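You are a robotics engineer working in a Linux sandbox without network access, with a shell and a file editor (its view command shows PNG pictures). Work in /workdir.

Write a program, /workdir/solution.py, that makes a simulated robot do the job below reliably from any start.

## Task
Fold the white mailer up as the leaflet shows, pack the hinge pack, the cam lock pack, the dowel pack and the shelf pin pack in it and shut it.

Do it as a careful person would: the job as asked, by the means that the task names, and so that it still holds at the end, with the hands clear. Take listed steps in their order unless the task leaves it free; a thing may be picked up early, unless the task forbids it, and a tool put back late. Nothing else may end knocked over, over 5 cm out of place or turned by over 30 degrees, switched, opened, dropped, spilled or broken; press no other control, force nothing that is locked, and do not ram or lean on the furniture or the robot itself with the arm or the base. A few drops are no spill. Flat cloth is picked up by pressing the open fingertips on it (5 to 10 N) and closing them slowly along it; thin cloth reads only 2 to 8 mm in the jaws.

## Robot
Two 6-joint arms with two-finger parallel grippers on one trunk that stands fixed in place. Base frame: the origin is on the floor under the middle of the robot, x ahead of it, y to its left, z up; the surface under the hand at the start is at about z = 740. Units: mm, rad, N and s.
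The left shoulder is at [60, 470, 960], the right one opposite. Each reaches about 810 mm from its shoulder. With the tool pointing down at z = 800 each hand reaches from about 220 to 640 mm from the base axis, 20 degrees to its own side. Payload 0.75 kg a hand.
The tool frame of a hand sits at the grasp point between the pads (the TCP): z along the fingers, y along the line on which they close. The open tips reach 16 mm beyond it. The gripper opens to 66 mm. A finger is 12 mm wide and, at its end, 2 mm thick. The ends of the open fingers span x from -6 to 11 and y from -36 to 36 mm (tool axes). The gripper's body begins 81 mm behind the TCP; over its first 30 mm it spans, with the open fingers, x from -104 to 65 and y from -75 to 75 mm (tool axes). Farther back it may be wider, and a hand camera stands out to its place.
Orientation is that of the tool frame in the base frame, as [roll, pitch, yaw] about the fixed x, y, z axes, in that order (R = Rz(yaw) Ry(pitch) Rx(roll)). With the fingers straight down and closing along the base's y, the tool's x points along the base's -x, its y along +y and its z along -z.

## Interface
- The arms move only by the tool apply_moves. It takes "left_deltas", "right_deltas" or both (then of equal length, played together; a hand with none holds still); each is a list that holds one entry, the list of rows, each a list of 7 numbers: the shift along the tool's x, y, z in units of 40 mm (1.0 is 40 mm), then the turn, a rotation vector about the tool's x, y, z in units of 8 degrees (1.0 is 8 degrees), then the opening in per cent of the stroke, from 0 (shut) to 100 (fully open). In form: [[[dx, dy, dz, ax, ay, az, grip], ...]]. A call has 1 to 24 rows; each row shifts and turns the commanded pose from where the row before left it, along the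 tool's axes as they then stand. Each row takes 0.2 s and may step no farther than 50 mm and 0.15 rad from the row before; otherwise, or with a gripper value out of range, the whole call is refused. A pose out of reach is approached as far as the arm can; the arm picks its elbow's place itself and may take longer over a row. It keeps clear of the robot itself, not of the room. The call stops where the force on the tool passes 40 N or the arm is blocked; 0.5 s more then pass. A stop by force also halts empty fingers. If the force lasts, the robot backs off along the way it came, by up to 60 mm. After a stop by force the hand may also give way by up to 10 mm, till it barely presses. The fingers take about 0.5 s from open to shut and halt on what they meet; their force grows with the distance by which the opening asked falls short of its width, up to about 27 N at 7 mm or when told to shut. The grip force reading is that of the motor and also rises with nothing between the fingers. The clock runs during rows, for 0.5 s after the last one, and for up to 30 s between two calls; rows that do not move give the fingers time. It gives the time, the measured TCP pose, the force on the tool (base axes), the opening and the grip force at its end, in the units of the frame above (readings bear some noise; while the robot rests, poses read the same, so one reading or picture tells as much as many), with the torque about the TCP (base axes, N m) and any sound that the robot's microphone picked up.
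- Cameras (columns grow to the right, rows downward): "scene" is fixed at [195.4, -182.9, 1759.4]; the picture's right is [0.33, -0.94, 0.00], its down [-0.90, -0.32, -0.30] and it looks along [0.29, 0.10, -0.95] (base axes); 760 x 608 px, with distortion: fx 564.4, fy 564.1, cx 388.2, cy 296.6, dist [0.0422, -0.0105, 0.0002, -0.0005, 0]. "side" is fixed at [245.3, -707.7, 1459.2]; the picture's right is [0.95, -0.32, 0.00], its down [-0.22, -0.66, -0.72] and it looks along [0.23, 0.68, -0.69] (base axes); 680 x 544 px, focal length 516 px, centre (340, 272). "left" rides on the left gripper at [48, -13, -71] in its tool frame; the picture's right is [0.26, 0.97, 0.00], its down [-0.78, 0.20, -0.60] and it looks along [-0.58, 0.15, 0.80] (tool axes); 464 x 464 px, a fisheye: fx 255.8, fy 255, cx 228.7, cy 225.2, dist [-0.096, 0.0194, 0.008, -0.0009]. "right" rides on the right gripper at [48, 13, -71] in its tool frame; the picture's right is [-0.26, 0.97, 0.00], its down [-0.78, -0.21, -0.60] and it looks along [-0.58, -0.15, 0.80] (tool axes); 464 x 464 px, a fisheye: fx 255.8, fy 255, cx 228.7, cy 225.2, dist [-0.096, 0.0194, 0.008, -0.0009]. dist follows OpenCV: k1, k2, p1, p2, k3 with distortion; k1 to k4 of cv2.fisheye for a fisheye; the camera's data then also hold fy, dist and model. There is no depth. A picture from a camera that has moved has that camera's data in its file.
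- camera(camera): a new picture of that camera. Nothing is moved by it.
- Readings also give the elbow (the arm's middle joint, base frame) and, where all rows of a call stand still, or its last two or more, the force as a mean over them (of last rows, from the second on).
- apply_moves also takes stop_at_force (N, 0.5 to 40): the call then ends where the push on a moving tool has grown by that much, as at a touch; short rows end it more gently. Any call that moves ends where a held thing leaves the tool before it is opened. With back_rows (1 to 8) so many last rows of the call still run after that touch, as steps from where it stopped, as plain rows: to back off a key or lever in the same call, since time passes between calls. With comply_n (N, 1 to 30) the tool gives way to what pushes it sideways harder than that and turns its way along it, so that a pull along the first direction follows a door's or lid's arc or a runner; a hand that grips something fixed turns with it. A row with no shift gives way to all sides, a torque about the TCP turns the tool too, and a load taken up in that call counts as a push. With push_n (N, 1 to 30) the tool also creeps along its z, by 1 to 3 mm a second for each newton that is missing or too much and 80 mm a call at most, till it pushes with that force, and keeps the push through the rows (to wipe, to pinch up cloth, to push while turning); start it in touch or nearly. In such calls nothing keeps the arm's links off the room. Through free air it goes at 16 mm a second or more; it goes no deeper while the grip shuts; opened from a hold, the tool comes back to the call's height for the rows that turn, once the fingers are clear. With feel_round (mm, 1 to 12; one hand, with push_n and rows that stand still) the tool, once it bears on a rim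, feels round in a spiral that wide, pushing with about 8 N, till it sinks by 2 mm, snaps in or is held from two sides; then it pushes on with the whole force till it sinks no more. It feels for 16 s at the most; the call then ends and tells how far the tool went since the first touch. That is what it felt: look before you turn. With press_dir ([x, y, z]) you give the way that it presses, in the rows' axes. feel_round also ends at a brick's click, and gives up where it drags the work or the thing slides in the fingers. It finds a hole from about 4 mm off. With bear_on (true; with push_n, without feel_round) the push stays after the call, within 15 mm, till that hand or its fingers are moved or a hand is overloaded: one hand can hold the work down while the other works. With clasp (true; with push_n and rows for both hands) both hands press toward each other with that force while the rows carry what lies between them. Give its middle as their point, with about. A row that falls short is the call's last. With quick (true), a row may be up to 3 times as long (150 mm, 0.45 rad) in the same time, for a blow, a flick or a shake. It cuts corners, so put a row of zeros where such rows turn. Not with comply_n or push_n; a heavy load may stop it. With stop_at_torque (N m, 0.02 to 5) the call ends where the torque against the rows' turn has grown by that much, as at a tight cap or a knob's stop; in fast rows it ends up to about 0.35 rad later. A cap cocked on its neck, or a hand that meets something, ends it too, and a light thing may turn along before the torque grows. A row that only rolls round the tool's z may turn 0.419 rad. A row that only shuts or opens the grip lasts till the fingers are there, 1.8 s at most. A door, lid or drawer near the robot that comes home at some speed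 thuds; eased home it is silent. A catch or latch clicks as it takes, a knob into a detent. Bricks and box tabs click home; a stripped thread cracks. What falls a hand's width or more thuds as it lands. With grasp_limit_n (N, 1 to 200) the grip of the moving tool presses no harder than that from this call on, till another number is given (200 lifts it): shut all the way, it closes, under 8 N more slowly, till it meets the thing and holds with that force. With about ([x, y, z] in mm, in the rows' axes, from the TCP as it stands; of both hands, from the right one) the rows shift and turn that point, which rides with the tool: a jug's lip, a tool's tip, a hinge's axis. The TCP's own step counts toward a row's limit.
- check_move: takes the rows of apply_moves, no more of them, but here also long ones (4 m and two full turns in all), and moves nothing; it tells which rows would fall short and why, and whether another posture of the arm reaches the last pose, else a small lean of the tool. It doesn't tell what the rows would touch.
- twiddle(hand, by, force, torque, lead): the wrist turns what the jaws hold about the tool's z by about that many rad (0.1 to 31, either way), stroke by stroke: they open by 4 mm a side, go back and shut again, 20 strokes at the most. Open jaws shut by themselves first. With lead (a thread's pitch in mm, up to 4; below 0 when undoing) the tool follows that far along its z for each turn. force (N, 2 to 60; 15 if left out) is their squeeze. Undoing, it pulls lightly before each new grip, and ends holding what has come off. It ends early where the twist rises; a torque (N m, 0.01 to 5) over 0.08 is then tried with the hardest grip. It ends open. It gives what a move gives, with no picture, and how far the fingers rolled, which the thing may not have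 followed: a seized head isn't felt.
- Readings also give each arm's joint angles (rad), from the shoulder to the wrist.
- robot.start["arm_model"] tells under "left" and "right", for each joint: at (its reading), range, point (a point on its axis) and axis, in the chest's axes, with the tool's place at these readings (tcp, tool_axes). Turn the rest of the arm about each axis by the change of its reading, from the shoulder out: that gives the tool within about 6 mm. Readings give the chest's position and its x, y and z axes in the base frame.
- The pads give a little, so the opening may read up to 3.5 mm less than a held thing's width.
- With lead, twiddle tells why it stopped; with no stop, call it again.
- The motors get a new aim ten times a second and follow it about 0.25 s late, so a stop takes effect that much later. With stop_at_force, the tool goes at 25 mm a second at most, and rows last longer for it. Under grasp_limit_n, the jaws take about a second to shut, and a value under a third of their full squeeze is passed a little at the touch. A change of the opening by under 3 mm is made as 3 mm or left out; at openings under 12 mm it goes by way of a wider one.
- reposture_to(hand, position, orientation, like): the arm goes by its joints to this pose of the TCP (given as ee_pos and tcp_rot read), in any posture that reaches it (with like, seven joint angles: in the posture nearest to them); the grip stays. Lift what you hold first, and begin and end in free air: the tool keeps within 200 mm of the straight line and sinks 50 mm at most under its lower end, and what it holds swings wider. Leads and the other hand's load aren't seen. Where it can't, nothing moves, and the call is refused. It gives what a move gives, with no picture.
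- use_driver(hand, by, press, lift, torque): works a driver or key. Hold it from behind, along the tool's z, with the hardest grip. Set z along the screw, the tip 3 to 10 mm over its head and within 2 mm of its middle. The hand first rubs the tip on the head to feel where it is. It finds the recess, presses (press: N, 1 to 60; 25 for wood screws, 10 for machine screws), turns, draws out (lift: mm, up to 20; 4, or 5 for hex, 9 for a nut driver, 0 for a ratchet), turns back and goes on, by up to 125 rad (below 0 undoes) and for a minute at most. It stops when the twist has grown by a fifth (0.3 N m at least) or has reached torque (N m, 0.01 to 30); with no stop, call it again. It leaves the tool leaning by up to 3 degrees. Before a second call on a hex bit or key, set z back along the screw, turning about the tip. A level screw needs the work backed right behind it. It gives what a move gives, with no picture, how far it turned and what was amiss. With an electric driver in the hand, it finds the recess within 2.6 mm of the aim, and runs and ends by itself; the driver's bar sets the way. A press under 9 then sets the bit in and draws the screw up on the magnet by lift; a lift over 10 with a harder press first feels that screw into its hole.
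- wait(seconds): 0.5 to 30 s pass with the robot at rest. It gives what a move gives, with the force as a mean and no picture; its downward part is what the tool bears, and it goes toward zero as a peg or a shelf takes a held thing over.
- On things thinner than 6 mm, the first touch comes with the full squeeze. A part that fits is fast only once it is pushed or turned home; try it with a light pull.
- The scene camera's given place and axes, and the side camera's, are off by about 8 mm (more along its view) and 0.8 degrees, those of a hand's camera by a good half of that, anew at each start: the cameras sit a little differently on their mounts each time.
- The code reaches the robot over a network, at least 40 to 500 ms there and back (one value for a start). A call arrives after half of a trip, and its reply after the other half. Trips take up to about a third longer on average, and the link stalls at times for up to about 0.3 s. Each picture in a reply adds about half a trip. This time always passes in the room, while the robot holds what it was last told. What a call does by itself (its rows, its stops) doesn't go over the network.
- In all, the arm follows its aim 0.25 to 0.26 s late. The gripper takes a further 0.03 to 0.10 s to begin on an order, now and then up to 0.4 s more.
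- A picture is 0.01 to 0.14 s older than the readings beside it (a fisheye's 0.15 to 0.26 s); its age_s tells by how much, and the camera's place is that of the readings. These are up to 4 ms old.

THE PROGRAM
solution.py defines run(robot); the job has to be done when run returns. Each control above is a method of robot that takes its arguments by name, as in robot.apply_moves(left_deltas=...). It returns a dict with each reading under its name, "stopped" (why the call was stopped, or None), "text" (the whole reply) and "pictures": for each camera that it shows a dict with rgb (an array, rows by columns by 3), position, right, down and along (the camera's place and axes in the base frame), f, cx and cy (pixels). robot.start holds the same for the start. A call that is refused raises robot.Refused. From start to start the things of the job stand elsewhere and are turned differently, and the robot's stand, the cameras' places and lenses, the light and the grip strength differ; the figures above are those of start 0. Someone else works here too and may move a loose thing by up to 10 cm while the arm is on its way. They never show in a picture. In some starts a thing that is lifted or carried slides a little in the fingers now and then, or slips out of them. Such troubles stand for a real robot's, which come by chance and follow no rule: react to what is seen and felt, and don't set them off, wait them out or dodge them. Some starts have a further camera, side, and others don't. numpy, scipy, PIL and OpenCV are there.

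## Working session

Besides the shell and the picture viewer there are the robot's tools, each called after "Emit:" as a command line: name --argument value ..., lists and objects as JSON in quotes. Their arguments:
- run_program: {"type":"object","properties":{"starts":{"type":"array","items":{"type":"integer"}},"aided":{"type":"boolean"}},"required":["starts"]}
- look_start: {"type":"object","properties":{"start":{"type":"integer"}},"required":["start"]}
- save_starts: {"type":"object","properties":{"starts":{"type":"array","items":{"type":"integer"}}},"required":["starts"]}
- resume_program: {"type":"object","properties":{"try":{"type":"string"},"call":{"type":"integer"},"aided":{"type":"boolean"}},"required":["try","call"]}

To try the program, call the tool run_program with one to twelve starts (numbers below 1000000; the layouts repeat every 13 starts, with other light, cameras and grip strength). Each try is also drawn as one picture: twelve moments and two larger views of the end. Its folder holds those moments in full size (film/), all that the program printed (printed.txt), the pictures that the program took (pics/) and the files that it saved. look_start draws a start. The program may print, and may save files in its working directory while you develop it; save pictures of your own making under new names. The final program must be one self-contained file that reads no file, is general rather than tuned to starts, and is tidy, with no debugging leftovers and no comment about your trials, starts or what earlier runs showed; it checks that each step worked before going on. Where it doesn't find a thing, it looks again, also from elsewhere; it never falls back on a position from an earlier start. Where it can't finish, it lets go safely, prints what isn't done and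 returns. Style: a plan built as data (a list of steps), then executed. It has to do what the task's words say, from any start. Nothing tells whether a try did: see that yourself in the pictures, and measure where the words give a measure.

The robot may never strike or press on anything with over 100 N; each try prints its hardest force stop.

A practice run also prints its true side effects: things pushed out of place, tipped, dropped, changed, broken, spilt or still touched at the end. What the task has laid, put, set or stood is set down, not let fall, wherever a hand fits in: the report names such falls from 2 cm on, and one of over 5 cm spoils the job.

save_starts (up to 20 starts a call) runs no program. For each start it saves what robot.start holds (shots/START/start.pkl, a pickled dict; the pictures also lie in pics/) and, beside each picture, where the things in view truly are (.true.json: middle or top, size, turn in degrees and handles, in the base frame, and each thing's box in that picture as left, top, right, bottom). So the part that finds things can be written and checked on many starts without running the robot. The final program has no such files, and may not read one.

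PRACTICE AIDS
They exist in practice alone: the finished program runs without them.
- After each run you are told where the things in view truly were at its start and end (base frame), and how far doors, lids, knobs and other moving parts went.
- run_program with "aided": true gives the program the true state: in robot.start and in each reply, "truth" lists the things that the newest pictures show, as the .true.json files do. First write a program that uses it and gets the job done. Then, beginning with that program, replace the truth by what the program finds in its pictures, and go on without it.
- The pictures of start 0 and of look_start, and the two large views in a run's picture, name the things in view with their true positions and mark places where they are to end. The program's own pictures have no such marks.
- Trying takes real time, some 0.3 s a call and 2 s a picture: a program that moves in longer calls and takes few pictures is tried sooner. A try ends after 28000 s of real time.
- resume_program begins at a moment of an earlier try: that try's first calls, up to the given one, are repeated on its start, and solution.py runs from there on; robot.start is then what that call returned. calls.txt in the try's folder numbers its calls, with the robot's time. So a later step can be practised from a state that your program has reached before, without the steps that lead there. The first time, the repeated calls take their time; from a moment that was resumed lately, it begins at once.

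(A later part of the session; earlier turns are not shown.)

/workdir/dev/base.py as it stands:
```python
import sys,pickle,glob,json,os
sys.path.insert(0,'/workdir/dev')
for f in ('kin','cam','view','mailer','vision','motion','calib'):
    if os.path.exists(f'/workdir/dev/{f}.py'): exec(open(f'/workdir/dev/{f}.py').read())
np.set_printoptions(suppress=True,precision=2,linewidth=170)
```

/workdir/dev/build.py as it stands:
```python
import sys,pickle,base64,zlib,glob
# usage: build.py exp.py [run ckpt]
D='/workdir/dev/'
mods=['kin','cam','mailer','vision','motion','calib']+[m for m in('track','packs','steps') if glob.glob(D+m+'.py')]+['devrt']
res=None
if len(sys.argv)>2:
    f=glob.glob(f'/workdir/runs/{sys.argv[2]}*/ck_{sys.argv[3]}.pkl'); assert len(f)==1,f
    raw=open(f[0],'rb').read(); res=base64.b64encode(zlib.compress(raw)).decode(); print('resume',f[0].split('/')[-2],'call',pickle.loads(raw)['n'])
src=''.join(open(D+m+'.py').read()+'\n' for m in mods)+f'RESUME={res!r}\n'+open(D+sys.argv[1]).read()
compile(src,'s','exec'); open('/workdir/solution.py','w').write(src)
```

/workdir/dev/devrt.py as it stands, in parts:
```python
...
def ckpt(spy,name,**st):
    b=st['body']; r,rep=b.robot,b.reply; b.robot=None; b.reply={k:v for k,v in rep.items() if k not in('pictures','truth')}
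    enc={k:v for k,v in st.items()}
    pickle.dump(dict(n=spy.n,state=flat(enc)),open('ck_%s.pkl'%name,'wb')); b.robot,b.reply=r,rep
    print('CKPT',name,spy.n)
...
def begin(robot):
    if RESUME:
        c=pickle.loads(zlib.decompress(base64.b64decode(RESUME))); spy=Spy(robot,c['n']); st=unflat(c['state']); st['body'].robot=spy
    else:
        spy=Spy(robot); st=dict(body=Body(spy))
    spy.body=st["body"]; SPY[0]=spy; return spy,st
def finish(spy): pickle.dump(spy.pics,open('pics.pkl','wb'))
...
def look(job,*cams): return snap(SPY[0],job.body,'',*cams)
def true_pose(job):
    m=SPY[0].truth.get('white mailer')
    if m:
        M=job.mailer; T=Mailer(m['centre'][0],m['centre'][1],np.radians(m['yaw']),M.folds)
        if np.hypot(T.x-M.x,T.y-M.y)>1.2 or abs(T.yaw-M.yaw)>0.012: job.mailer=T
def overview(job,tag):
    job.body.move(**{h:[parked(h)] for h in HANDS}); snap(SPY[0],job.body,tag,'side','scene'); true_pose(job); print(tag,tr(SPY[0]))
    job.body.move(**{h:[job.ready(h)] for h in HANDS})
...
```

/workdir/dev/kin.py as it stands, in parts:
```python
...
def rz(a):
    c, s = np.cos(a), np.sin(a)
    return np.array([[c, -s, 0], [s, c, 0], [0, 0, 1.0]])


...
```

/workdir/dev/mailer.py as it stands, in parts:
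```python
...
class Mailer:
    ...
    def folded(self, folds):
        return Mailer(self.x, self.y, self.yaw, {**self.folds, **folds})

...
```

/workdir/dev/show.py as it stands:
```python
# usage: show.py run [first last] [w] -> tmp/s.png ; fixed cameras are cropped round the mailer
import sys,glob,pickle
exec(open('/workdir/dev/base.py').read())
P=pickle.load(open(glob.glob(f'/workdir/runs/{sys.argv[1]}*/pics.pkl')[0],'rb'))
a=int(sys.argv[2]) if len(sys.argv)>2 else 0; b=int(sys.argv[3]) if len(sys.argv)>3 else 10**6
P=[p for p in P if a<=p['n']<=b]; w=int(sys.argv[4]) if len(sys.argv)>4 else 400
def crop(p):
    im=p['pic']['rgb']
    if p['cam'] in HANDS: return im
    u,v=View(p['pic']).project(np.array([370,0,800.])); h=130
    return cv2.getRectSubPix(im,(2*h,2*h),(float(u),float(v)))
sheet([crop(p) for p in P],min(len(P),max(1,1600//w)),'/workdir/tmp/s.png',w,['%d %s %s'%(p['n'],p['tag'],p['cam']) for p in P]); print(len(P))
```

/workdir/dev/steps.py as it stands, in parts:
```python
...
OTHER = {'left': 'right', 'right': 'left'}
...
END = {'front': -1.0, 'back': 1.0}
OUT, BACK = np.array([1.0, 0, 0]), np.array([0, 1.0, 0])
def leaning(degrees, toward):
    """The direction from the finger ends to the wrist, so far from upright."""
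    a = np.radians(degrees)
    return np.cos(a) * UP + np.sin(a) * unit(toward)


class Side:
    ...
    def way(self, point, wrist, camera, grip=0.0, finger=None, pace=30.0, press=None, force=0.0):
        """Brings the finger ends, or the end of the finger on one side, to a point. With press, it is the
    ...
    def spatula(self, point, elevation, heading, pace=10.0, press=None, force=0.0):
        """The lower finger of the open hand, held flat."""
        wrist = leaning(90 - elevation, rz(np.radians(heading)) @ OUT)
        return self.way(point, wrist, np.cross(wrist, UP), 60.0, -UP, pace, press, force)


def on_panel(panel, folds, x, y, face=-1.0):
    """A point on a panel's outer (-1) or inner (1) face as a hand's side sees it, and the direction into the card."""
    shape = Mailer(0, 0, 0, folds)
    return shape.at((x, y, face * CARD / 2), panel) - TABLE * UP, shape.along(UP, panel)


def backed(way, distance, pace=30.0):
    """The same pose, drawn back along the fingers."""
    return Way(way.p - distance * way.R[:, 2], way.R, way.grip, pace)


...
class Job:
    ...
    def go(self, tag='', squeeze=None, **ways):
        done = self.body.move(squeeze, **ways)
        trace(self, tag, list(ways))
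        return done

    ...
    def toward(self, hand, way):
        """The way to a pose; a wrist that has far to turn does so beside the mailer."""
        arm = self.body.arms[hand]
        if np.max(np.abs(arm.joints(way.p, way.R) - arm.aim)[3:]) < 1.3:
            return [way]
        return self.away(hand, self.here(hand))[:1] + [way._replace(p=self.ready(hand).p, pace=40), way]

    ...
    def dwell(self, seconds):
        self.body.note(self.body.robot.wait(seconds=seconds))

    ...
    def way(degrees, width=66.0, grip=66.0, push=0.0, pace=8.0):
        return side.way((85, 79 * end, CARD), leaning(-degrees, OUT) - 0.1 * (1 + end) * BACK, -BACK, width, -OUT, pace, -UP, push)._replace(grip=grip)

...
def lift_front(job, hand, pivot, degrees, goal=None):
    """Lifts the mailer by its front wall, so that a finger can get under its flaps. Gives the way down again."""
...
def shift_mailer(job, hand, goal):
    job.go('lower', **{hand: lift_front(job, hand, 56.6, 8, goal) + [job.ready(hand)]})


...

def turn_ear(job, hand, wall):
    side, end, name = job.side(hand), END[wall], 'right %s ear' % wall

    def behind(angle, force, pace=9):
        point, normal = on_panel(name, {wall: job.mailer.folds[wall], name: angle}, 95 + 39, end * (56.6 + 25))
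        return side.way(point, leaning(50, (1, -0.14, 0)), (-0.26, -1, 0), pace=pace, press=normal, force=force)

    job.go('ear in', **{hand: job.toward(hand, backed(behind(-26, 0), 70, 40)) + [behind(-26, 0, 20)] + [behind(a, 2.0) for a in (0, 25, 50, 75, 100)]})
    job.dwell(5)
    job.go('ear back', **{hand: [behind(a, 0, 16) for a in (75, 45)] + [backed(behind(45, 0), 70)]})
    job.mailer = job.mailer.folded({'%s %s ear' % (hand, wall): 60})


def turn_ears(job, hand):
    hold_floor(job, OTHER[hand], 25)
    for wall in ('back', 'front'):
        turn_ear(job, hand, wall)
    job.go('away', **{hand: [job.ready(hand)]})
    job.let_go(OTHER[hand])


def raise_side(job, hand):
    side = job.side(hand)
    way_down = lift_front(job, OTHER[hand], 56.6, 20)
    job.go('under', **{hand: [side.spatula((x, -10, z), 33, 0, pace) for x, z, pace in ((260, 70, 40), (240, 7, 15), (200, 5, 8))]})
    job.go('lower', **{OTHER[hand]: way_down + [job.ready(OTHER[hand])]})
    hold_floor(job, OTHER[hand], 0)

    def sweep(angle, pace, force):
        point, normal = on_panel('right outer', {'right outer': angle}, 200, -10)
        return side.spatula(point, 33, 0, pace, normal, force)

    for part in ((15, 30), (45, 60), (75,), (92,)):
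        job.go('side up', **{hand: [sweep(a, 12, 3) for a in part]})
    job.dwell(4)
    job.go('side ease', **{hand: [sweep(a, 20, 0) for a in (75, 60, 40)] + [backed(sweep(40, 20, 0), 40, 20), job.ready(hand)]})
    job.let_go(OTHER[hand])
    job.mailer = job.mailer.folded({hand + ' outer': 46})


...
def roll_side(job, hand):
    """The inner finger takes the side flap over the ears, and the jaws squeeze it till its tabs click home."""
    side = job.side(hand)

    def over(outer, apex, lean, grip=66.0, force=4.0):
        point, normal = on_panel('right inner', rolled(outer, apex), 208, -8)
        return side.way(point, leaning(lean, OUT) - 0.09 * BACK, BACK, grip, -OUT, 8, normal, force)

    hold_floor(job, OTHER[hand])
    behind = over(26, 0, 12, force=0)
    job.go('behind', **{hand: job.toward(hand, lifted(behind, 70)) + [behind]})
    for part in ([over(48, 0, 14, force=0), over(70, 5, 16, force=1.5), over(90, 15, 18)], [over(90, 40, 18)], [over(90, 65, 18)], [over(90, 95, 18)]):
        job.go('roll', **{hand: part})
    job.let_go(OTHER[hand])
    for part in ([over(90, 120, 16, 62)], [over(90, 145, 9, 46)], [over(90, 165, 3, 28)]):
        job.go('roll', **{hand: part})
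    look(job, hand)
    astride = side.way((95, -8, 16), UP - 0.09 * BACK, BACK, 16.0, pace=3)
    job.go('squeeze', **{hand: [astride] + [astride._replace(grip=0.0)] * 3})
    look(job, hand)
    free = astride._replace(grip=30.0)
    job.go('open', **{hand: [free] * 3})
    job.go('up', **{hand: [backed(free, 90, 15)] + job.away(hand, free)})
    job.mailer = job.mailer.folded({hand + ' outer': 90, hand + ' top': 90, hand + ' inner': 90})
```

```bash
cd /workdir; cat dev/kin.py dev/cam.py dev/vision.py dev/calib.py
```

```text
import numpy as np
from scipy.spatial.transform import Rotation as Rot

HANDS = ('left', 'right')
SIDE = {'left': -1.0, 'right': 1.0}
UPPER_ARM = np.array([59.6, 0.0, 300.0])
FOREARM, HAND = 300.0, 199.8
Q_LOW = np.array([-3.054, -1.815, 0.035, -3.054, -1.832, -3.054])
Q_HIGH = np.array([3.054, 1.221, 3.106, 3.054, 2.199, 3.054])


def rz(a):
    c, s = np.cos(a), np.sin(a)
    return np.array([[c, -s, 0], [s, c, 0], [0, 0, 1.0]])


def ry(a):
    c, s = np.cos(a), np.sin(a)
    return np.array([[c, 0, s], [0, 1.0, 0], [-s, 0, c]])


def rx(a):
    c, s = np.cos(a), np.sin(a)
    return np.array([[1.0, 0, 0], [0, c, -s], [0, s, c]])


def rexp(v):
    return Rot.from_rotvec(np.asarray(v, float)).as_matrix()


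def rlog(R):
    return Rot.from_matrix(R).as_rotvec()


def unit(v):
    v = np.asarray(v, float)
    return v / np.linalg.norm(v)


def shoulder(hand):
    return np.array([60.0, -470.0 * SIDE[hand], 960.0])


def chain(hand, q):
    """Points on the six joint axes, the axes, and the tool's pose."""
    s = SIDE[hand]
    R1 = rz(s * q[0])
    R2 = R1 @ ry(q[1])
    R3 = R2 @ ry(q[2])
    R4 = R3 @ rz(s * q[3])
    R5 = R4 @ ry(q[4])
    R6 = R5 @ rz(s * q[5])
    S = shoulder(hand)
    E = S + R2 @ UPPER_ARM
    W = E + R3[:, 2] * FOREARM
    points = np.array([S, S, E, W, W, W])
    axes = np.array([s * R1[:, 2], R1[:, 1], R1[:, 1], s * R3[:, 2], R4[:, 1], s * R5[:, 2]])
    return points, axes, W + R6[:, 2] * HAND, R6


def fk(hand, q):
    return chain(hand, q)[2:]


def jacobian(hand, q):
    points, axes, p, _ = chain(hand, q)
    return np.vstack([np.cross(axes, p - points).T, axes.T])


def weight_torques(hand, q):
    """About how hard the arm's own weight loads each joint (N m)."""
    points, axes, p, R = chain(hand, q)
    S, E, W = points[[0, 2, 3]]
    torques = np.zeros(6)
    for mass, middle, joints in ((0.8, S + 0.7 * (E - S), 2), (0.75, E + 0.55 * (W - E), 4), (1.0, p + R @ [-12, 0, -110], 6)):
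        torques[:joints] += np.sum(axes * np.cross(middle - points, [0, 0, -0.00981 * mass]), 1)[:joints]
    return torques


def ik(hand, p, R):
    """Elbow-up, wrist-down joint angles for a tool pose (the nearest ones if it is out of reach)."""
    s = SIDE[hand]
    w = np.asarray(p, float) - R[:, 2] * HAND - shoulder(hand)
    azimuth = np.arctan2(w[1], w[0])
    r, d = np.hypot(w[0], w[1]), np.linalg.norm(w)
    a, bend = np.linalg.norm(UPPER_ARM), np.arctan2(UPPER_ARM[0], UPPER_ARM[2])
    elbow = np.arccos(np.clip((d * d - a * a - FOREARM ** 2) / (2 * a * FOREARM), -1, 1))
    lift = np.arctan2(r, w[2]) - np.arctan2(FOREARM * np.sin(elbow), a + FOREARM * np.cos(elbow)) - bend
    elbow += bend
    M = (rz(azimuth) @ ry(lift + elbow)).T @ R
    return np.array([s * azimuth, lift, elbow, s * np.arctan2(M[1, 2], M[0, 2]),
                     np.arccos(np.clip(M[2, 2], -1, 1)), s * np.arctan2(M[2, 1], -M[2, 0])])


def joints_of(reply, hand):
    return np.delete(np.array(reply[hand + '_joint angles'], float), 2)


def pose_of(reply, hand):
    return (np.array(reply[hand + '_ee_pos'], float),
            Rot.from_euler('xyz', reply[hand + '_tcp_rot']).as_matrix())
import cv2


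class View:
    """A picture with the pose and lens of its camera."""

    def __init__(self, picture, pose=None):
        self.rgb = picture['rgb']
        self.focal = np.array([picture['f'], picture.get('fy', picture['f'])], float)
        self.centre = np.array([picture['cx'], picture['cy']], float)
        self.fisheye = picture.get('model') == 'fisheye'
        self.dist = np.array(picture.get('dist', np.zeros(5)), float)
        if pose is None:
            u, _, vt = np.linalg.svd(np.column_stack([picture['right'], picture['down'], picture['along']]))
            pose = np.array(picture['position'], float), u @ vt
        self.p, self.R = pose

    def project(self, points, pose=None):
        p, R = pose or (self.p, self.R)
        c = (np.asarray(points, float) - p) @ R
        k = self.dist
        if self.fisheye:
            r = np.maximum(np.hypot(c[..., 0], c[..., 1]), 1e-9)
            t = np.minimum(np.arctan2(r, c[..., 2]), 1.6)
            t2 = t * t
            xy = c[..., :2] * (t * (1 + t2 * (k[0] + t2 * (k[1] + t2 * (k[2] + t2 * k[3])))) / r)[..., None]
        else:
            x, y = c[..., 0] / c[..., 2], c[..., 1] / c[..., 2]
            r2 = x * x + y * y
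            g = 1 + r2 * (k[0] + r2 * (k[1] + r2 * k[4]))
            xy = np.stack([x * g + 2 * k[2] * x * y + k[3] * (r2 + 2 * x * x),
                           y * g + k[2] * (r2 + 2 * y * y) + 2 * k[3] * x * y], -1)
        return xy * self.focal + self.centre

    def rays(self, pixels):
        xy = ((np.asarray(pixels, float) - self.centre) / self.focal).reshape(-1, 1, 2)
        if self.fisheye:
            xy = cv2.fisheye.undistortPoints(xy, np.eye(3), self.dist)
        else:
            xy = cv2.undistortPoints(xy, np.eye(3), self.dist)
        d = np.column_stack([xy.reshape(-1, 2), np.ones(len(xy))]) @ self.R.T
        return d / np.linalg.norm(d, axis=1, keepdims=True)

    def on_plane(self, pixels, z):
        d = self.rays(pixels)
        return self.p + d * ((z - self.p[2]) / d[:, 2:])

    def sample(self, points, image=None):
        uv = self.project(points).astype(np.float32)
        return cv2.remap(self.rgb if image is None else image, uv[..., 0], uv[..., 1], cv2.INTER_LINEAR)
# ---------------------------------------------------------------- seeing
from scipy.optimize import least_squares

FINGER_EDGES = np.array([(7.8, 0.5, 16.4), (-2.1, 0.05, 15.6), (19, 25.5, -39), (-26.5, 6.9, -52.5)])
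POSE_SCALE = np.array([1, 1, 1, 0.005, 0.005, 0.005])


def pixels_at(image, uv):
    flat = uv.reshape(-1, uv.shape[-2], 2).astype(np.float32)
    return cv2.remap(image, flat[..., 0], flat[..., 1], cv2.INTER_LINEAR).reshape(uv.shape[:-1] + image.shape[2:])


def nudged(pose, x):
    return pose[0] + x[:3], rexp(x[3:6]) @ pose[1]


def card_images(view):
    """How white each pixel is (1 for lit card), and where no part of the robot is in the way."""
    smooth = cv2.GaussianBlur(view.rgb.astype(np.float32), (0, 0), 0.7)
    white = 0.6 * smooth[..., 2] + 0.4 * smooth[..., 1]
    level = np.percentile(white, 97)
    dark = cv2.morphologyEx((smooth.max(2) < 0.36 * level).astype(np.uint8), cv2.MORPH_OPEN, np.ones((7, 7), np.uint8))
    return white / level, 1 - cv2.dilate(dark, np.ones((7, 7), np.uint8)).astype(np.float32)


def find_edges(view, pose, image, clear, points, tangents, inside, reach, contrast=0.05):
    """Searches across each model edge for the steepest fall in the image, seen from inside."""
    uv = view.project(points, pose)
    t = view.project(points + 0.5 * tangents, pose) - uv
    t /= np.linalg.norm(t, axis=1, keepdims=True) + 1e-9
    n = np.column_stack([t[:, 1], -t[:, 0]])
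    n *= np.where(np.sum(n * (uv - view.project(inside, pose)), 1) < 0, -1, 1)[:, None]
    s = np.arange(-reach - 1, reach + 1.01, 0.5)
    line = uv[:, None] + n[:, None] * s[None, :, None]
    profile = sum(pixels_at(image, line + k * t[:, None]) for k in (-1, 0, 1)) / 3
    free = pixels_at(clear, line) > 0.99
    fall = (profile[:, :-2] - profile[:, 2:]) * (free[:, :-2] & free[:, 2:])
    k = np.clip(np.argmax(fall * (1 - 0.3 * (s[1:-1] / (reach + 1)) ** 2), 1), 1, fall.shape[1] - 2)
    a, b, c = (fall[np.arange(len(k)), k + j] for j in (-1, 0, 1))
    offset = s[k + 1] + 0.25 * np.clip((a - c) / np.minimum(a - 2 * b + c, -1e-6), -2, 2)
    found = (b > contrast) & (a > 0) & (c > 0) & (b >= a) & (b >= c) & free[:, len(s) // 2]
    return uv + n * offset[:, None], n, found


def fit_camera(view, pose, image, clear, points, tangents, inside, reaches, leash=None):
    """Moves a camera's pose till known edges lie on the picture's. Gives pose, information, inliers."""
    first = pose
    for reach in reaches:
        target, n, found = find_edges(view, pose, image, clear, points, tangents, inside, reach)
        if found.sum() < 15:
            return pose, np.zeros((6, 6)), 0

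        def misfit(x):
            p, R = nudged(pose, x)
            gaps = np.sum((view.project(points[found], (p, R)) - target[found]) * n[found], 1)
            return np.r_[gaps, 0 * x if leash is None else np.r_[p - first[0], rlog(R @ first[1].T)] * leash]

        fit = least_squares(misfit, np.zeros(6), loss='cauchy', f_scale=reach / 4, x_scale=POSE_SCALE)
        pose = nudged(pose, fit.x)
    return pose, fit.jac[:-6].T @ fit.jac[:-6], int(np.sum(np.abs(fit.fun[:-6]) < 0.7))


def camera_from_blank(view, mailer, search):
    """The true pose of a camera, from its picture of the flat blank. search: degrees to try."""
    white, clear = card_images(view)
    points, normals = outline_samples()
    points, normals = mailer.at(points), mailer.along(normals)
    pose = view.p, view.R
    for step, count in ((2.0, int(search / 2)), (0.7, 2 if search else 0)):
        angles = np.radians(step * np.arange(-count, count + 1))
        pairs = np.stack([points - 3 * step * normals, points + 3 * step * normals])[:, ::2]
        pivot = pose[0] + pose[1] @ [0, -15, 80]
        turns = Rot.from_rotvec(np.stack(np.meshgrid(angles, angles, angles), -1).reshape(-1, 3)).as_matrix()
        poses = [(pivot + turn @ (pose[0] - pivot), turn @ pose[1]) for turn in turns]

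        def contrast(candidate):
            uv = view.project(pairs, candidate)
            inner, outer = pixels_at(white, uv)
            return np.sum(np.clip(inner - outer, -0.2, 0.2) * pixels_at(clear, uv).min(0))

        pose = max(poses, key=contrast)
    return fit_camera(view, pose, white, clear, points, np.cross([0, 0, 1.0], normals), points - normals, (10, 7, 4, 3, 2))


def camera_from_fingers(view, mount, opening):
    """The true pose of a hand camera in its tool frame, from the outline of the open fingers."""
    near, far, back, root = FINGER_EDGES
    points, tangents, inside = [], [], []
    for s in (1, -1):
        flip, shift = np.array([1, s, 1]), np.array([0, opening / 2, 0])
        for a, b, parts in ((near, far, (0.25, 0.5, 0.75)), (near, back, np.linspace(0.06, 0.7, 10)),
                            (far, root, np.linspace(0.06, 0.8, 10))):
            for u in parts:
                points.append((a + u * (b - a) + shift) * flip)
                tangents.append(unit(b - a) * flip)
                inside.append((FINGER_EDGES.mean(0) + shift) * flip)
    grey = cv2.GaussianBlur(view.rgb.astype(np.float32).mean(2), (0, 0), 0.7)
    darkness = -np.minimum(grey / np.percentile(grey, 90), 0.62)
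    pose = mount
    for image, reaches in ((darkness, (28, 20, 12, 6)), (-grey / np.percentile(grey, 90), (3, 2))):
        pose, information, count = fit_camera(view, pose, image, np.ones_like(grey), np.array(points), np.array(tangents),
                                              np.array(inside), reaches, 0.15 / np.array([4, 4, 4, 0.006, 0.006, 0.006]))
    return pose, information, count


def top_view(view, z, x_range, y_range, mm):
    """The picture laid out on a level plane: rows along x, columns along y."""
    x, y = np.meshgrid(np.arange(*x_range, mm), np.arange(*y_range, mm), indexing='ij')
    return np.stack([x, y, np.full(x.shape, z)], -1)


def find_blank(view):
    """Searches a fixed camera's picture for the flat blank. Gives the mailer and the share of its outline seen."""
    white, clear = card_images(view)
    mm = 4.0
    grid = top_view(view, TABLE + CARD, (-200, 1100), (-800, 800), mm)
    white, clear = view.sample(grid, white), view.sample(grid, clear) > 0.99
    points, normals = outline_samples(8.0)
    best = (-np.inf, None)
    xs, ys = np.meshgrid(np.arange(200, 600, mm), np.arange(-300, 300, mm), indexing='ij')
    i0, j0 = np.rint((np.array([200, -300]) - grid[0, 0, :2]) / mm).astype(int)
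    for yaw in np.radians(np.arange(-180, 180, 3.0)):
        inner, outer = (np.rint((points + d * normals) @ rz(yaw).T / mm).astype(int) for d in (-7, 7))
        score = np.zeros(xs.shape, np.float32)
        for a, b in zip(inner, outer):
            wa, wb = (np.s_[i0 + c[0]:i0 + c[0] + xs.shape[0], j0 + c[1]:j0 + c[1] + xs.shape[1]] for c in (a, b))
            score += np.clip(white[wa] - white[wb], -0.15, 0.15) * (clear[wa] & clear[wb])
        k = np.unravel_index(np.argmax(score), score.shape)
        if score[k] > best[0]:
            best = score[k], Mailer(xs[k], ys[k], yaw)
    return best[1], best[0] / (0.15 * len(points))

# ---------------------------------------------------------------- calibrating on the flat blank

ARM_SPREAD = np.r_[0.02, 0.02, 0.02, 0.07, 0.07, 0.07, 6, 6, 3, 0.005, 0.005, 0.002, 4, 4, 4.5, 0.006, 0.006, 0.006]
CAMERA_SPREAD = np.r_[8, 8, 12, 0.012, 0.012, 0.012]


def whitener(information, floor):
    spread = 0.3 ** 2 * np.linalg.inv(information + np.diag(1e-6 / POSE_SCALE ** 2)) + np.diag(np.square(floor))
    return np.linalg.inv(np.linalg.cholesky(spread))


def pose_gap(a, b):
    return np.r_[a[0] - b[0], rlog(a[1] @ b[1].T)]


class Calibration:
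    """Joins pictures of the blank and of the fingers into the errors of the arms and the cameras."""

    def __init__(self, body, mailer):
        self.body, self.mailer = body, mailer
        self.sightings, self.mounts, self.given = [], [], {}

    def add_blank(self, camera, view, search):
        pose, information, count = camera_from_blank(view, self.mailer, search)
        if count < 90:
            return False
        if camera in self.body.arms:
            q, floor = self.body.arms[camera].reading, [0.3] * 3 + [0.0012] * 3
        else:
            q, floor = None, [0.1] * 3 + [0.0001] * 3
            self.given.setdefault(camera, (view.p, view.R))
        self.sightings.append((camera, q, self.mailer.frame(), pose, whitener(information, floor)))
        return True

    def add_fingers(self, hand, view):
        pose, information, count = camera_from_fingers(view, self.body.arms[hand].mount(), self.body.reply[hand + '_opening'])
        if count >= 30:
            self.mounts.append((hand, pose, whitener(information, [0.5] * 3 + [0.004] * 3)))

    def solve(self):
        arms, cameras = self.body.arms, list(self.given)

        def unpack(x):
            errors = {hand: x[3 + 18 * i:21 + 18 * i] * ARM_SPREAD for i, hand in enumerate(HANDS)}
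            fixed = {c: nudged(self.given[c], x[39 + 6 * i:45 + 6 * i] * CAMERA_SPREAD) for i, c in enumerate(cameras)}
            return Mailer(x[0], x[1], x[2] / 100), errors, fixed

        def misfit(x):
            mailer, errors, fixed = unpack(x)
            p, R = mailer.frame()
            parts = [x[3:]]
            for camera, q, (p0, R0), seen, weight in self.sightings:
                c, C = fixed[camera] if q is None else arms[camera].camera(q, errors[camera])
                parts.append(weight @ pose_gap((p0 + R0 @ R.T @ (c - p), R0 @ R.T @ C), seen))
            for hand, seen, weight in self.mounts:
                parts.append(weight @ pose_gap(arms[hand].mount(errors[hand]), seen))
            return np.concatenate(parts)

        x = np.r_[self.mailer.x, self.mailer.y, self.mailer.yaw * 100, np.zeros(36 + 6 * len(cameras))]
        x = least_squares(misfit, x).x
        fit = least_squares(misfit, x, loss='soft_l1', f_scale=2.0)
        self.mailer, errors, fixed = unpack(fit.x)
        self.body.fixed.update(fixed)
        for hand in HANDS:
            arms[hand].errors = errors[hand]
        return np.abs(fit.fun[len(x) - 3:]).reshape(-1, 6).max(1)


def parked(hand):
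    return Way(np.array([290.0, -480 * SIDE[hand], 985.0]), DOWN, 66.0, 40.0)


def survey_ways(arm, mailer):
    """Poses with very different wrist angles from which the hand camera sees the blank."""
    s, ways = SIDE[arm.hand], []
    middle = mailer.at((0, 50, 0))
    for heading, lean, tilt, distance in ((0.9, 0.35, 0.0, 250), (0.0, 0.15, 0.35, 200), (-0.3, 0.0, 0.2, 130), (0.8, 0.1, -0.4, 170),
                                          (1.9, 0.15, 0.25, 160), (1.7, 0.55, -0.1, 130), (1.1, -0.2, 0.0, 120)):
        R = rz(s * heading) @ ry(-lean) @ rx(s * tilt) @ DOWN
        p = middle - R @ [-0.42, 0, 0.9] * distance
        p[0], p[2] = max(p[0], 260), max(p[2], 850)
        while arm.room(p, R) < 0.1 and np.linalg.norm(p - middle) < 400:
            p = p + 10 * unit(shoulder(arm.hand) + [200, 0, 0] - p)
        if arm.room(p, R) >= 0.1:
            ways.append(Way(p, R, 66.0, 40.0))
    return ways


def calibrate(body):
    for hand, arm in body.arms.items():
        body.reposture(hand, arm.joints(*parked(hand)[:2]))
    scene = body.look('scene')
    mailer, share = find_blank(scene)
    calibration = Calibration(body, mailer)
    if share < 0.4 or not calibration.add_blank('scene', scene, 0):
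        raise Unfinished('the flat mailer was not found')
    calibration.solve()
    if 'side' in body.fixed:
        calibration.add_blank('side', body.look('side'), 0)
    for hand, arm in body.arms.items():
        for i, way in enumerate(survey_ways(arm, calibration.mailer)):
            body.move(**{hand: [way] * 3})
            arm.learn_softness()
            view = body.look(hand)
            if i < 2:
                calibration.add_fingers(hand, view)
            calibration.add_blank(hand, view, 12 if i == 0 else 6)
            gaps = calibration.solve()
        body.move(**{hand: [parked(hand)]})
    print('calibration', gaps.round(1))
    return calibration.mailer
```

View /workdir/start0/pics/000_scene.png

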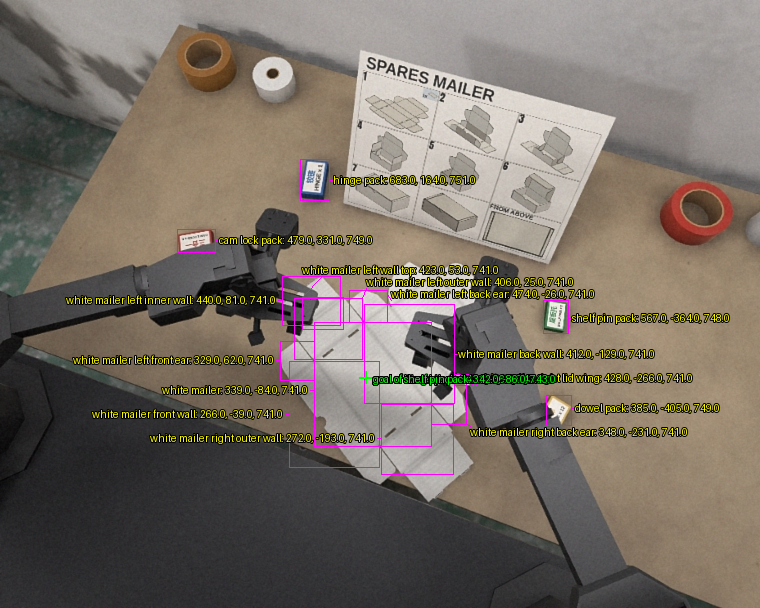

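```bash
cd /workdir; python3 - <<'E'
import re
s=open('dev/steps.py').read()
a=s.index("def turn_ear(job, hand, wall):"); b=s.index("def turn_ears(job, hand):")
s=s[:a]+'''def turn_ear(job, hand, wall):
    side, end, name = job.side(hand), END[wall], 'right %s ear' % wall
    angles = (-24, 10, 45, 75, 100, 132)
    headings = (0, -10, -15, -15, -8, -8) if wall == 'back' else (-8, -8, -4, 0, 3, 3)

    def behind(angle, force, pace=9):
        height, lean, heading, camera = (np.interp(angle, angles, values) for values in (
            (24, 24, 24, 24, 22, 15), (50, 50, 54, 54, 54, 54), headings, (225, 255, 255, 270, 270, 270)))
        point, normal = on_panel(name, {wall: 85, name: angle}, 95 + 40, end * (56.6 + height))
        return side.way(point, leaning(lean, rz(np.radians(heading)) @ OUT), rz(np.radians(camera)) @ OUT, pace=pace, press=normal, force=force)

    job.go('ear in', **{hand: job.toward(hand, backed(behind(-26, 0), 70, 40)) + [behind(-26, 0, 20)] + [behind(a, 2.4) for a in (0, 25, 50, 75, 100, 116, 132)]})
    job.dwell(6)
    look(job, hand)
    job.go('ear back', **{hand: [behind(a, 0, 16) for a in (110, 85, 60)] + [backed(behind(60, 0), 70)]})
    job.mailer = job.mailer.folded({'%s %s ear' % (hand, wall): 76})


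'''+s[b:]
s=s.replace("lift_front(job, hand, 56.6, 8, goal)","lift_front(job, hand, 56.6, 5, goal)")
s=s.replace("""lift_front(job, OTHER[hand], 56.6, 20)
    job.go('under', **{hand: [side.spatula((x, -10, z), 33, 0, pace) for x, z, pace in ((260, 70, 40), (240, 7, 15), (200, 5, 8))]})""",
"""lift_front(job, OTHER[hand], 56.6, 10)
    job.go('under', **{hand: [side.spatula((x, -38, z), 33, 0, pace) for x, z, pace in ((260, 70, 40), (240, 5, 15), (200, 3, 8))]})""")
s=s.replace("on_panel('right outer', {'right outer': angle}, 200, -10)","on_panel('right outer', {'right outer': angle}, 200, -30)")
s=s.replace("""    free = astride._replace(grip=30.0)
    job.go('open', **{hand: [free] * 3})""","""    free = astride._replace(grip=44.0)
    job.go('open', **{hand: [free] * 4})""")
open('dev/steps.py','w').write(s)
E
cat > dev/exp24.py <<'E'
def run(robot):
    spy,st=begin(robot); b=st['body']; job=Job(b,st['M'].folded({'back':81,'front':84}))
    try:
        turn_ears(job,'left'); true_pose(job); turn_ears(job,'right')
        overview(job,'ears'); ckpt(spy,'ears',body=b,M=job.mailer)
        raise_side(job,'left'); true_pose(job); ckpt(spy,'lside',body=b,M=job.mailer)
        overview(job,'lside')
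    finally: finish(spy)
E
cd dev; python3 build.py exp24.py 039 sq
```

```text
resume 039_start0 call 148
```

Emit:
resume_program --try "039_start0" --call 148 --aided true

```text
start 0: the program ran to its end; ended at 788 s after 56 calls; force stops 0; side effects: none; picture: runs/041_start0/film.png
truly, at the start (base frame, mm): white mailer middle [339.0, -84.0, 741.0], turned -121.0 degrees; hinge pack middle [683.0, 164.0, 751.0], turned 13.0 degrees; white mailer inside top [342.0, -86.0, 743.0], turned -121.0 degrees; cam lock pack middle [479.0, 331.0, 749.0], turned 121.0 degrees; dowel pack middle [385.0, -405.0, 749.0], turned -13.0 degrees; shelf pin pack middle [567.0, -364.0, 748.0], turned 8.0 degrees; white mailer left front ear middle [329.0, 62.0, 741.0], turned to -0.0 degrees (shut 90.0, open 0.0); white mailer left outer wall middle [406.0, 25.0, 741.0], turned to -0.0 degrees (shut 90.0, open 0.0); white mailer left wall top middle [423.0, 53.0, 741.0], turned to 0.0 degrees (shut 90.0, open 0.0); white mailer left inner wall middle [440.0, 81.0, 741.0], turned to 0.0 degrees (shut 90.0, open 0.0); white mailer front wall middle [266.0, -39.0, 741.0], turned to 0.0 degrees (shut 90.0, open 0.0); white mailer right back ear middle [348.0, -231.0, 741.0], turned to 0.0 degrees (shut 90.0, open 0.0); white mailer left back ear middle [474.0, -26.0, 741.0], turned to 0.0 degrees (shut 90.0, open 0.0); white mailer right outer wall middle [272.0, -193.0, 741.0], turned to -0.0 degrees (shut 90.0, open 0.0); white mailer right lid wing middle [428.0, -266.0, 741.0], turned to 0.0 degrees (shut 90.0, open 0.0); white mailer back wall middle [412.0, -129.0, 741.0], turned to -0.0 degrees (shut 90.0, open 0.0)
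truly, at the end (base frame, mm): white mailer middle [373.0, -4.0, 741.0], turned -89.0 degrees; hinge pack middle [683.0, 164.0, 751.0], turned 13.0 degrees; white mailer inside top [377.0, -4.0, 743.0], turned -89.0 degrees; cam lock pack middle [479.0, 331.0, 749.0], turned 121.0 degrees; dowel pack middle [385.0, -405.0, 749.0], turned -13.0 degrees; shelf pin pack middle [567.0, -364.0, 748.0], turned 8.0 degrees; white mailer left inner wall middle [371.0, 158.0, 811.0], turned to 1.4 degrees (shut 90.0, open 0.0); white mailer left wall top middle [372.0, 137.0, 787.0], turned to 1.4 degrees (shut 90.0, open 0.0); white mailer right inner wall middle [375.0, -197.0, 742.0], turned to 0.0 degrees (shut 90.0, open 0.0); white mailer right lid wing middle [453.0, -112.0, 854.0], turned to 0.8 degrees (shut 90.0, open 0.0); white mailer left lid wing middle [451.0, 105.0, 854.0], turned to 0.0 degrees (shut 90.0, open 0.0); white mailer right wall top middle [375.0, -165.0, 742.0], turned to 0.1 degrees (shut 90.0, open 0.0); white mailer left outer wall middle [372.0, 114.0, 763.0], turned to 46.5 degrees (shut 90.0, open 0.0); white mailer right front ear middle [338.0, -103.0, 773.0], turned to 81.3 degrees (shut 90.0, open 0.0); white mailer left front ear middle [336.0, 94.0, 773.0], turned to 80.5 degrees (shut 90.0, open 0.0); white mailer right outer wall middle [374.0, -132.0, 742.0], turned to 0.2 degrees (shut 90.0, open 0.0)
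truly, parts that move: white mailer left front ear turns from 90 (shut) to 0 (open) degrees: -0 at the start, -12.9 to 137.2 on the way, 80.5 at the end; white mailer left outer wall turns from 90 (shut) to 0 (open) degrees: -0 at the start, -0.1 to 86.7 on the way, 46.5 at the end; white mailer left wall top turns from 90 (shut) to 0 (open) degrees: 0 at the start, -0.8 to 7.2 on the way, 1.4 at the end; white mailer left inner wall turns from 90 (shut) to 0 (open) degrees: 0 at the start, 0 to 6.2 on the way, 1.4 at the end; white mailer front wall turns from 90 (shut) to 0 (open) degrees: 0 at the start, 0 to 86.1 on the way, 82.4 at the end; white mailer right back ear turns from 90 (shut) to 0 (open) degrees: 0 at the start, -1.1 to 132.5 on the way, 77.3 at the end; white mailer left back ear turns from 90 (shut) to 0 (open) degrees: 0 at the start, -8 to 132.4 on the way, 77.2 at the end; white mailer right outer wall turns from 90 (shut) to 0 (open) degrees: -0 at the start, -0 to 0.2 on the way, 0.2 at the end
r [ 70.5 -30.   20.7] e[-1.7 -5.3  1.4] F[ 2.1 -1.5  2.9] o0  M[373.0, -1.0, 741.0] -89.0 t0 bw=76 fw=79 lbe=77 lfe=80 rbe=77 rfe=138
177 ear back | r [176.3 -28.3  69.9] e[0.6 0.2 0.6] F[-0.8  2.5 -4.4] o0  M[373.0, -1.0, 741.0] -89.0 t0 bw=76 fw=79 lbe=77 lfe=80 rbe=77 rfe=81
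178 away | r [249.6 -28.7 151.9] e[-0.4  1.3  1.9] F[-1.3  4.6 -0.1] o0  M[373.0, -1.0, 741.0] -89.0 t0 bw=76 fw=79 lbe=77 lfe=80 lwt=-1 lid=8 rbe=77 rfe=81
180 let go | l [-250.9  -28.8  148.7] e[-0.9  1.2 -1.3] F[-2.  -3.7  0.2] o0  M[373.0, -1.0, 741.0] -89.0 t0 lfe=80 liw=1 lwt=-1 rfe=81 rlw=1
ears M[373.0, -1.0, 741.0] -89.0 t0 liw=1 lwt=-1 rfe=81 rlw=1
CKPT ears 184
186 around | r [ 23.8 -59.5  39.9] e[-0.2 -0.4  2.6] F[-1.2  0.5  2.2] o44  M[373.0, -1.0, 741.0] -89.0 t0 bw=76 fw=79 lbe=77 lfe=80 lid=8 rbe=77 rfe=81 rlw=1
187 lift | r [ 24.8 -50.7  59. ] e[0.8 0.2 2.1] F[ 6.6 -2.8  0.4] o2  M[373.0, -1.0, 752.0] -89.0 t10 bw=75 fw=85 lbe=77 lfe=80 liw=1 lid=8 rbe=77 rfe=81
188 under | l [-185.5  -36.9   27.2] e[-1.8  1.1 -0.9] F[-2.3 -3.   2.7] o60  M[373.0, -1.0, 752.0] -89.0 t10 bw=75 fw=85 lbe=77 lfe=80 liw=1 lwt=-1 rbe=77 rfe=81
190 lower | r [250.4 -27.9 150.8] e[0.4 2.1 0.8] F[-3.   4.5 -0.5] o0  M[373.0, -3.0, 742.0] -89.0 t1 fw=85 lbe=77 lfe=80 liw=2 low=3 lwt=2 rlw=1
192 hold | r [ 0.2 -8.5  2.9] e[ 0.2 -0.5 -1. ] F[-4.5  2.4 19.2] o0  M[373.0, -3.0, 741.0] -90.0 t0 bw=75 fw=85 lbe=77 lfe=80 liw=2 low=4 lwt=2 rbe=77 rfe=81
193 side up | l [-169.8  -27.7   81.8] e[0.9 2.3 5.6] F[-1.  -0.9 -4.2] o60  M[373.0, -4.0, 741.0] -90.0 t0 bw=75 fw=85 lbe=77 lfe=80 liw=6 low=27 lwt=7 rbe=77 rfe=81
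194 side up | l [-132.1  -27.6  120.3] e[1.9 2.4 6.3] F[-1.7 -0.8 -4.1] o60  M[373.0, -4.0, 741.0] -90.0 t0 bw=75 fw=84 lbe=77 lfe=83 liw=6 low=56 lwt=7 rbe=77 rfe=81
195 side up | l [-107.6  -28.8  130. ] e[2.  1.2 5.4] F[-1.9 -0.9 -3.2] o60  M[373.0, -4.0, 741.0] -90.0 t0 bw=75 fw=83 lbe=83 lfe=86 liw=6 low=70 lwt=7 rbe=77 rfe=81
196 side up | l [-78.4 -30.7 129.8] e[ 1.3 -0.7  1.5] F[-3.4 -3.2  2.2] o60  M[373.0, -4.0, 741.0] -90.0 t0 bw=75 fw=82 lbe=88 lfe=89 liw=6 low=86 lwt=7 rbe=77 rfe=81
198 side ease | l [-250.7  -27.6  152.5] e[-0.7  2.4  2.5] F[ 2.1  4.2 -0.1] o0  M[373.0, -4.0, 741.0] -89.0 t0 bw=75 fw=82 lbe=77 lfe=80 liw=1 low=47 lid=8 rbe=77 rfe=81
200 let go | r [250.9 -28.9 150.2] e[0.9 1.1 0.2] F[ 2.1 -1.8  0.8] o0  M[373.0, -4.0, 741.0] -89.0 t0 liw=1 low=46 lwt=1 rbe=77 rfe=81 rlw=1
CKPT lside 200
lside M[373.0, -4.0, 741.0] -89.0 t0 liw=1 low=46 lwt=1 rfe=81 rlw=1
```

```bash
cd /workdir; head -32 runs/041_start0/printed.txt | cut -c1-220; python3 dev/show.py 041 0 999 400
```

```text
150 hold | r [26.2 -8.2  2.4] e[ 1.2 -0.2 -1.4] F[-0.  -0.7 21.7] o0  M[372.0, -1.0, 741.0] -89.0 t0 bw=79 fw=84 lfe=-13 lid=8 rbe=-1 rfe=-7 rlw=1
153 ear in | l [-73.4  29.5  22.4] e[-1.4  4.7  3.2] F[-4.9 -5.1  2.2] o0  M[372.0, -1.0, 741.0] -89.0 t0 bw=75 fw=84 lbe=130 lfe=-13 liw=1 lwt=-1 rfe=-7
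156 ear back | l [-175.6   14.4   69.8] e[-0.9  2.   0.6] F[ 2.5  2.8 -3.1] o0  M[372.0, -1.0, 741.0] -89.0 t0 bw=75 fw=84 lbe=77 lfe=-13 liw=1 lwt=-1 rfe=-7
158 ear in | l [-71.4 -27.9  19.3] e[ 0.9 -3.2  0. ] F[-3.5 -1.5  3.6] o0  M[373.0, -1.0, 741.0] -89.0 t0 bw=75 fw=79 lbe=77 lfe=137 liw=1 lwt=-1 rbe=-1 rfe=-7
161 ear back | l [-176.1  -27.6   70.8] e[-0.4  1.   1.6] F[ 1.8  3.  -3.6] o0  M[373.0, -1.0, 741.0] -89.0 t0 bw=75 fw=79 lbe=77 lfe=80 liw=1 lwt=-1 rbe=-1 rfe=-7
162 away | l [-251.3  -28.1  152.2] e[-1.3  1.9  2.2] F[ 2.   4.8 -0.8] o0  M[373.0, -1.0, 741.0] -89.0 t0 bw=75 fw=79 lbe=77 lfe=80 lid=8 rbe=-1 rfe=-7 rlw=1
164 let go | r [250.6 -29.4 150.1] e[0.6 0.6 0.1] F[ 1.5 -2.2 -0.1] o0  M[373.0, -1.0, 741.0] -89.0 t0 lfe=80 liw=1 lwt=-1 rbe=-1 rfe=-7 rlw=1
166 hold | l [-26.3  -7.1   2.6] e[-1.3  0.9 -1.2] F[ 0.1 -0.3 21.9] o0  M[373.0, -1.0, 741.0] -89.0 t0 bw=75 fw=79 lbe=77 lfe=80 lwt=-1 lid=8 rfe=-7
169 ear in | r [72.  27.3 23. ] e[-0.1  2.5  3.7] F[ 2.5 -3.1  3.2] o0  M[373.0, -1.0, 741.0] -89.0 t0 bw=76 fw=79 lbe=77 lfe=80 rbe=131 rfe=-7 rlw=1
172 ear back | r [175.   10.8  68.8] e[ 0.3 -1.6 -0.4] F[-1.4  2.9 -3. ] o0  M[373.0, -1.0, 741.0] -89.0 t0 bw=76 fw=79 lbe=77 lfe=80 rbe=77 rlw=1
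174 ear in | r [ 70.5 -30.   20.7] e[-1.7 -5.3  1.4] F[ 2.1 -1.5  2.9] o0  M[373.0, -1.0, 741.0] -89.0 t0 bw=76 fw=79 lbe=77 lfe=80 rbe=77 rfe=138
177 ear back | r [176.3 -28.3  69.9] e[0.6 0.2 0.6] F[-0.8  2.5 -4.4] o0  M[373.0, -1.0, 741.0] -89.0 t0 bw=76 fw=79 lbe=77 lfe=80 rbe=77 rfe=81
178 away | r [249.6 -28.7 151.9] e[-0.4  1.3  1.9] F[-1.3  4.6 -0.1] o0  M[373.0, -1.0, 741.0] -89.0 t0 bw=76 fw=79 lbe=77 lfe=80 lwt=-1 lid=8 rbe=77 rfe=81
180 let go | l [-250.9  -28.8  148.7] e[-0.9  1.2 -1.3] F[-2.  -3.7  0.2] o0  M[373.0, -1.0, 741.0] -89.0 t0 lfe=80 liw=1 lwt=-1 rfe=81 rlw=1
ears M[373.0, -1.0, 741.0] -89.0 t0 liw=1 lwt=-1 rfe=81 rlw=1
CKPT ears 184
186 around | r [ 23.8 -59.5  39.9] e[-0.2 -0.4  2.6] F[-1.2  0.5  2.2] o44  M[373.0, -1.0, 741.0] -89.0 t0 bw=76 fw=79 lbe=77 lfe=80 lid=8 rbe=77 rfe=81 rlw=1
187 lift | r [ 24.8 -50.7  59. ] e[0.8 0.2 2.1] F[ 6.6 -2.8  0.4] o2  M[373.0, -1.0, 752.0] -89.0 t10 bw=75 fw=85 lbe=77 lfe=80 liw=1 lid=8 rbe=77 rfe=81
188 under | l [-185.5  -36.9   27.2] e[-1.8  1.1 -0.9] F[-2.3 -3.   2.7] o60  M[373.0, -1.0, 752.0] -89.0 t10 bw=75 fw=85 lbe=77 lfe=80 liw=1 lwt=-1 rbe=77 rfe=81
190 lower | r [250.4 -27.9 150.8] e[0.4 2.1 0.8] F[-3.   4.5 -0.5] o0  M[373.0, -3.0, 742.0] -89.0 t1 fw=85 lbe=77 lfe=80 liw=2 low=3 lwt=2 rlw=1
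192 hold | r [ 0.2 -8.5  2.9] e[ 0.2 -0.5 -1. ] F[-4.5  2.4 19.2] o0  M[373.0, -3.0, 741.0] -90.0 t0 bw=75 fw=85 lbe=77 lfe=80 liw=2 low=4 lwt=2 rbe=77 rfe=81
193 side up | l [-169.8  -27.7   81.8] e[0.9 2.3 5.6] F[-1.  -0.9 -4.2] o60  M[373.0, -4.0, 741.0] -90.0 t0 bw=75 fw=85 lbe=77 lfe=80 liw=6 low=27 lwt=7 rbe=77 rfe=81
194 side up | l [-132.1  -27.6  120.3] e[1.9 2.4 6.3] F[-1.7 -0.8 -4.1] o60  M[373.0, -4.0, 741.0] -90.0 t0 bw=75 fw=84 lbe=77 lfe=83 liw=6 low=56 lwt=7 rbe=77 rfe=81
195 side up | l [-107.6  -28.8  130. ] e[2.  1.2 5.4] F[-1.9 -0.9 -3.2] o60  M[373.0, -4.0, 741.0] -90.0 t0 bw=75 fw=83 lbe=83 lfe=86 liw=6 low=70 lwt=7 rbe=77 rfe=81
196 side up | l [-78.4 -30.7 129.8] e[ 1.3 -0.7  1.5] F[-3.4 -3.2  2.2] o60  M[373.0, -4.0, 741.0] -90.0 t0 bw=75 fw=82 lbe=88 lfe=89 liw=6 low=86 lwt=7 rbe=77 rfe=81
198 side ease | l [-250.7  -27.6  152.5] e[-0.7  2.4  2.5] F[ 2.1  4.2 -0.1] o0  M[373.0, -4.0, 741.0] -89.0 t0 bw=75 fw=82 lbe=77 lfe=80 liw=1 low=47 lid=8 rbe=77 rfe=81
200 let go | r [250.9 -28.9 150.2] e[0.9 1.1 0.2] F[ 2.1 -1.8  0.8] o0  M[373.0, -4.0, 741.0] -89.0 t0 liw=1 low=46 lwt=1 rbe=77 rfe=81 rlw=1
CKPT lside 200
lside M[373.0, -4.0, 741.0] -89.0 t0 liw=1 low=46 lwt=1 rfe=81 rlw=1
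8
```

View /workdir/tmp/s.png

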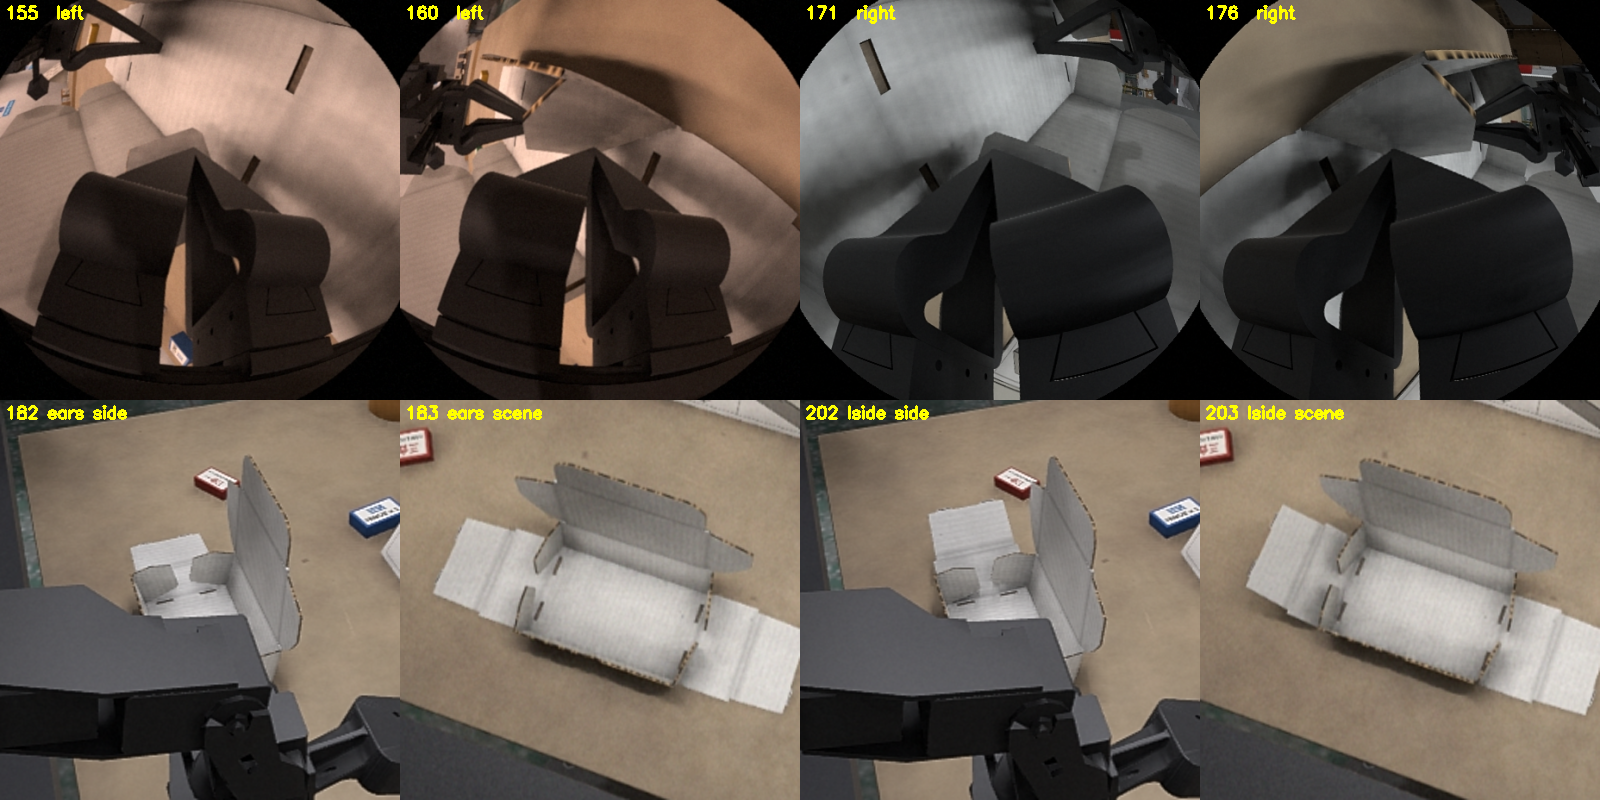

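```bash
cd /workdir; cat > dev/exp25.py <<'E'
def run(robot):
    spy,st=begin(robot); b=st['body']; job=Job(b,st['M'])
    try:
        roll_side(job,'left')
        overview(job,'lroll'); ckpt(spy,'lroll',body=b,M=job.mailer)
    finally: finish(spy)
E
cd dev; python3 build.py exp25.py 041 lside
```

```text
resume 041_start0 call 200
```

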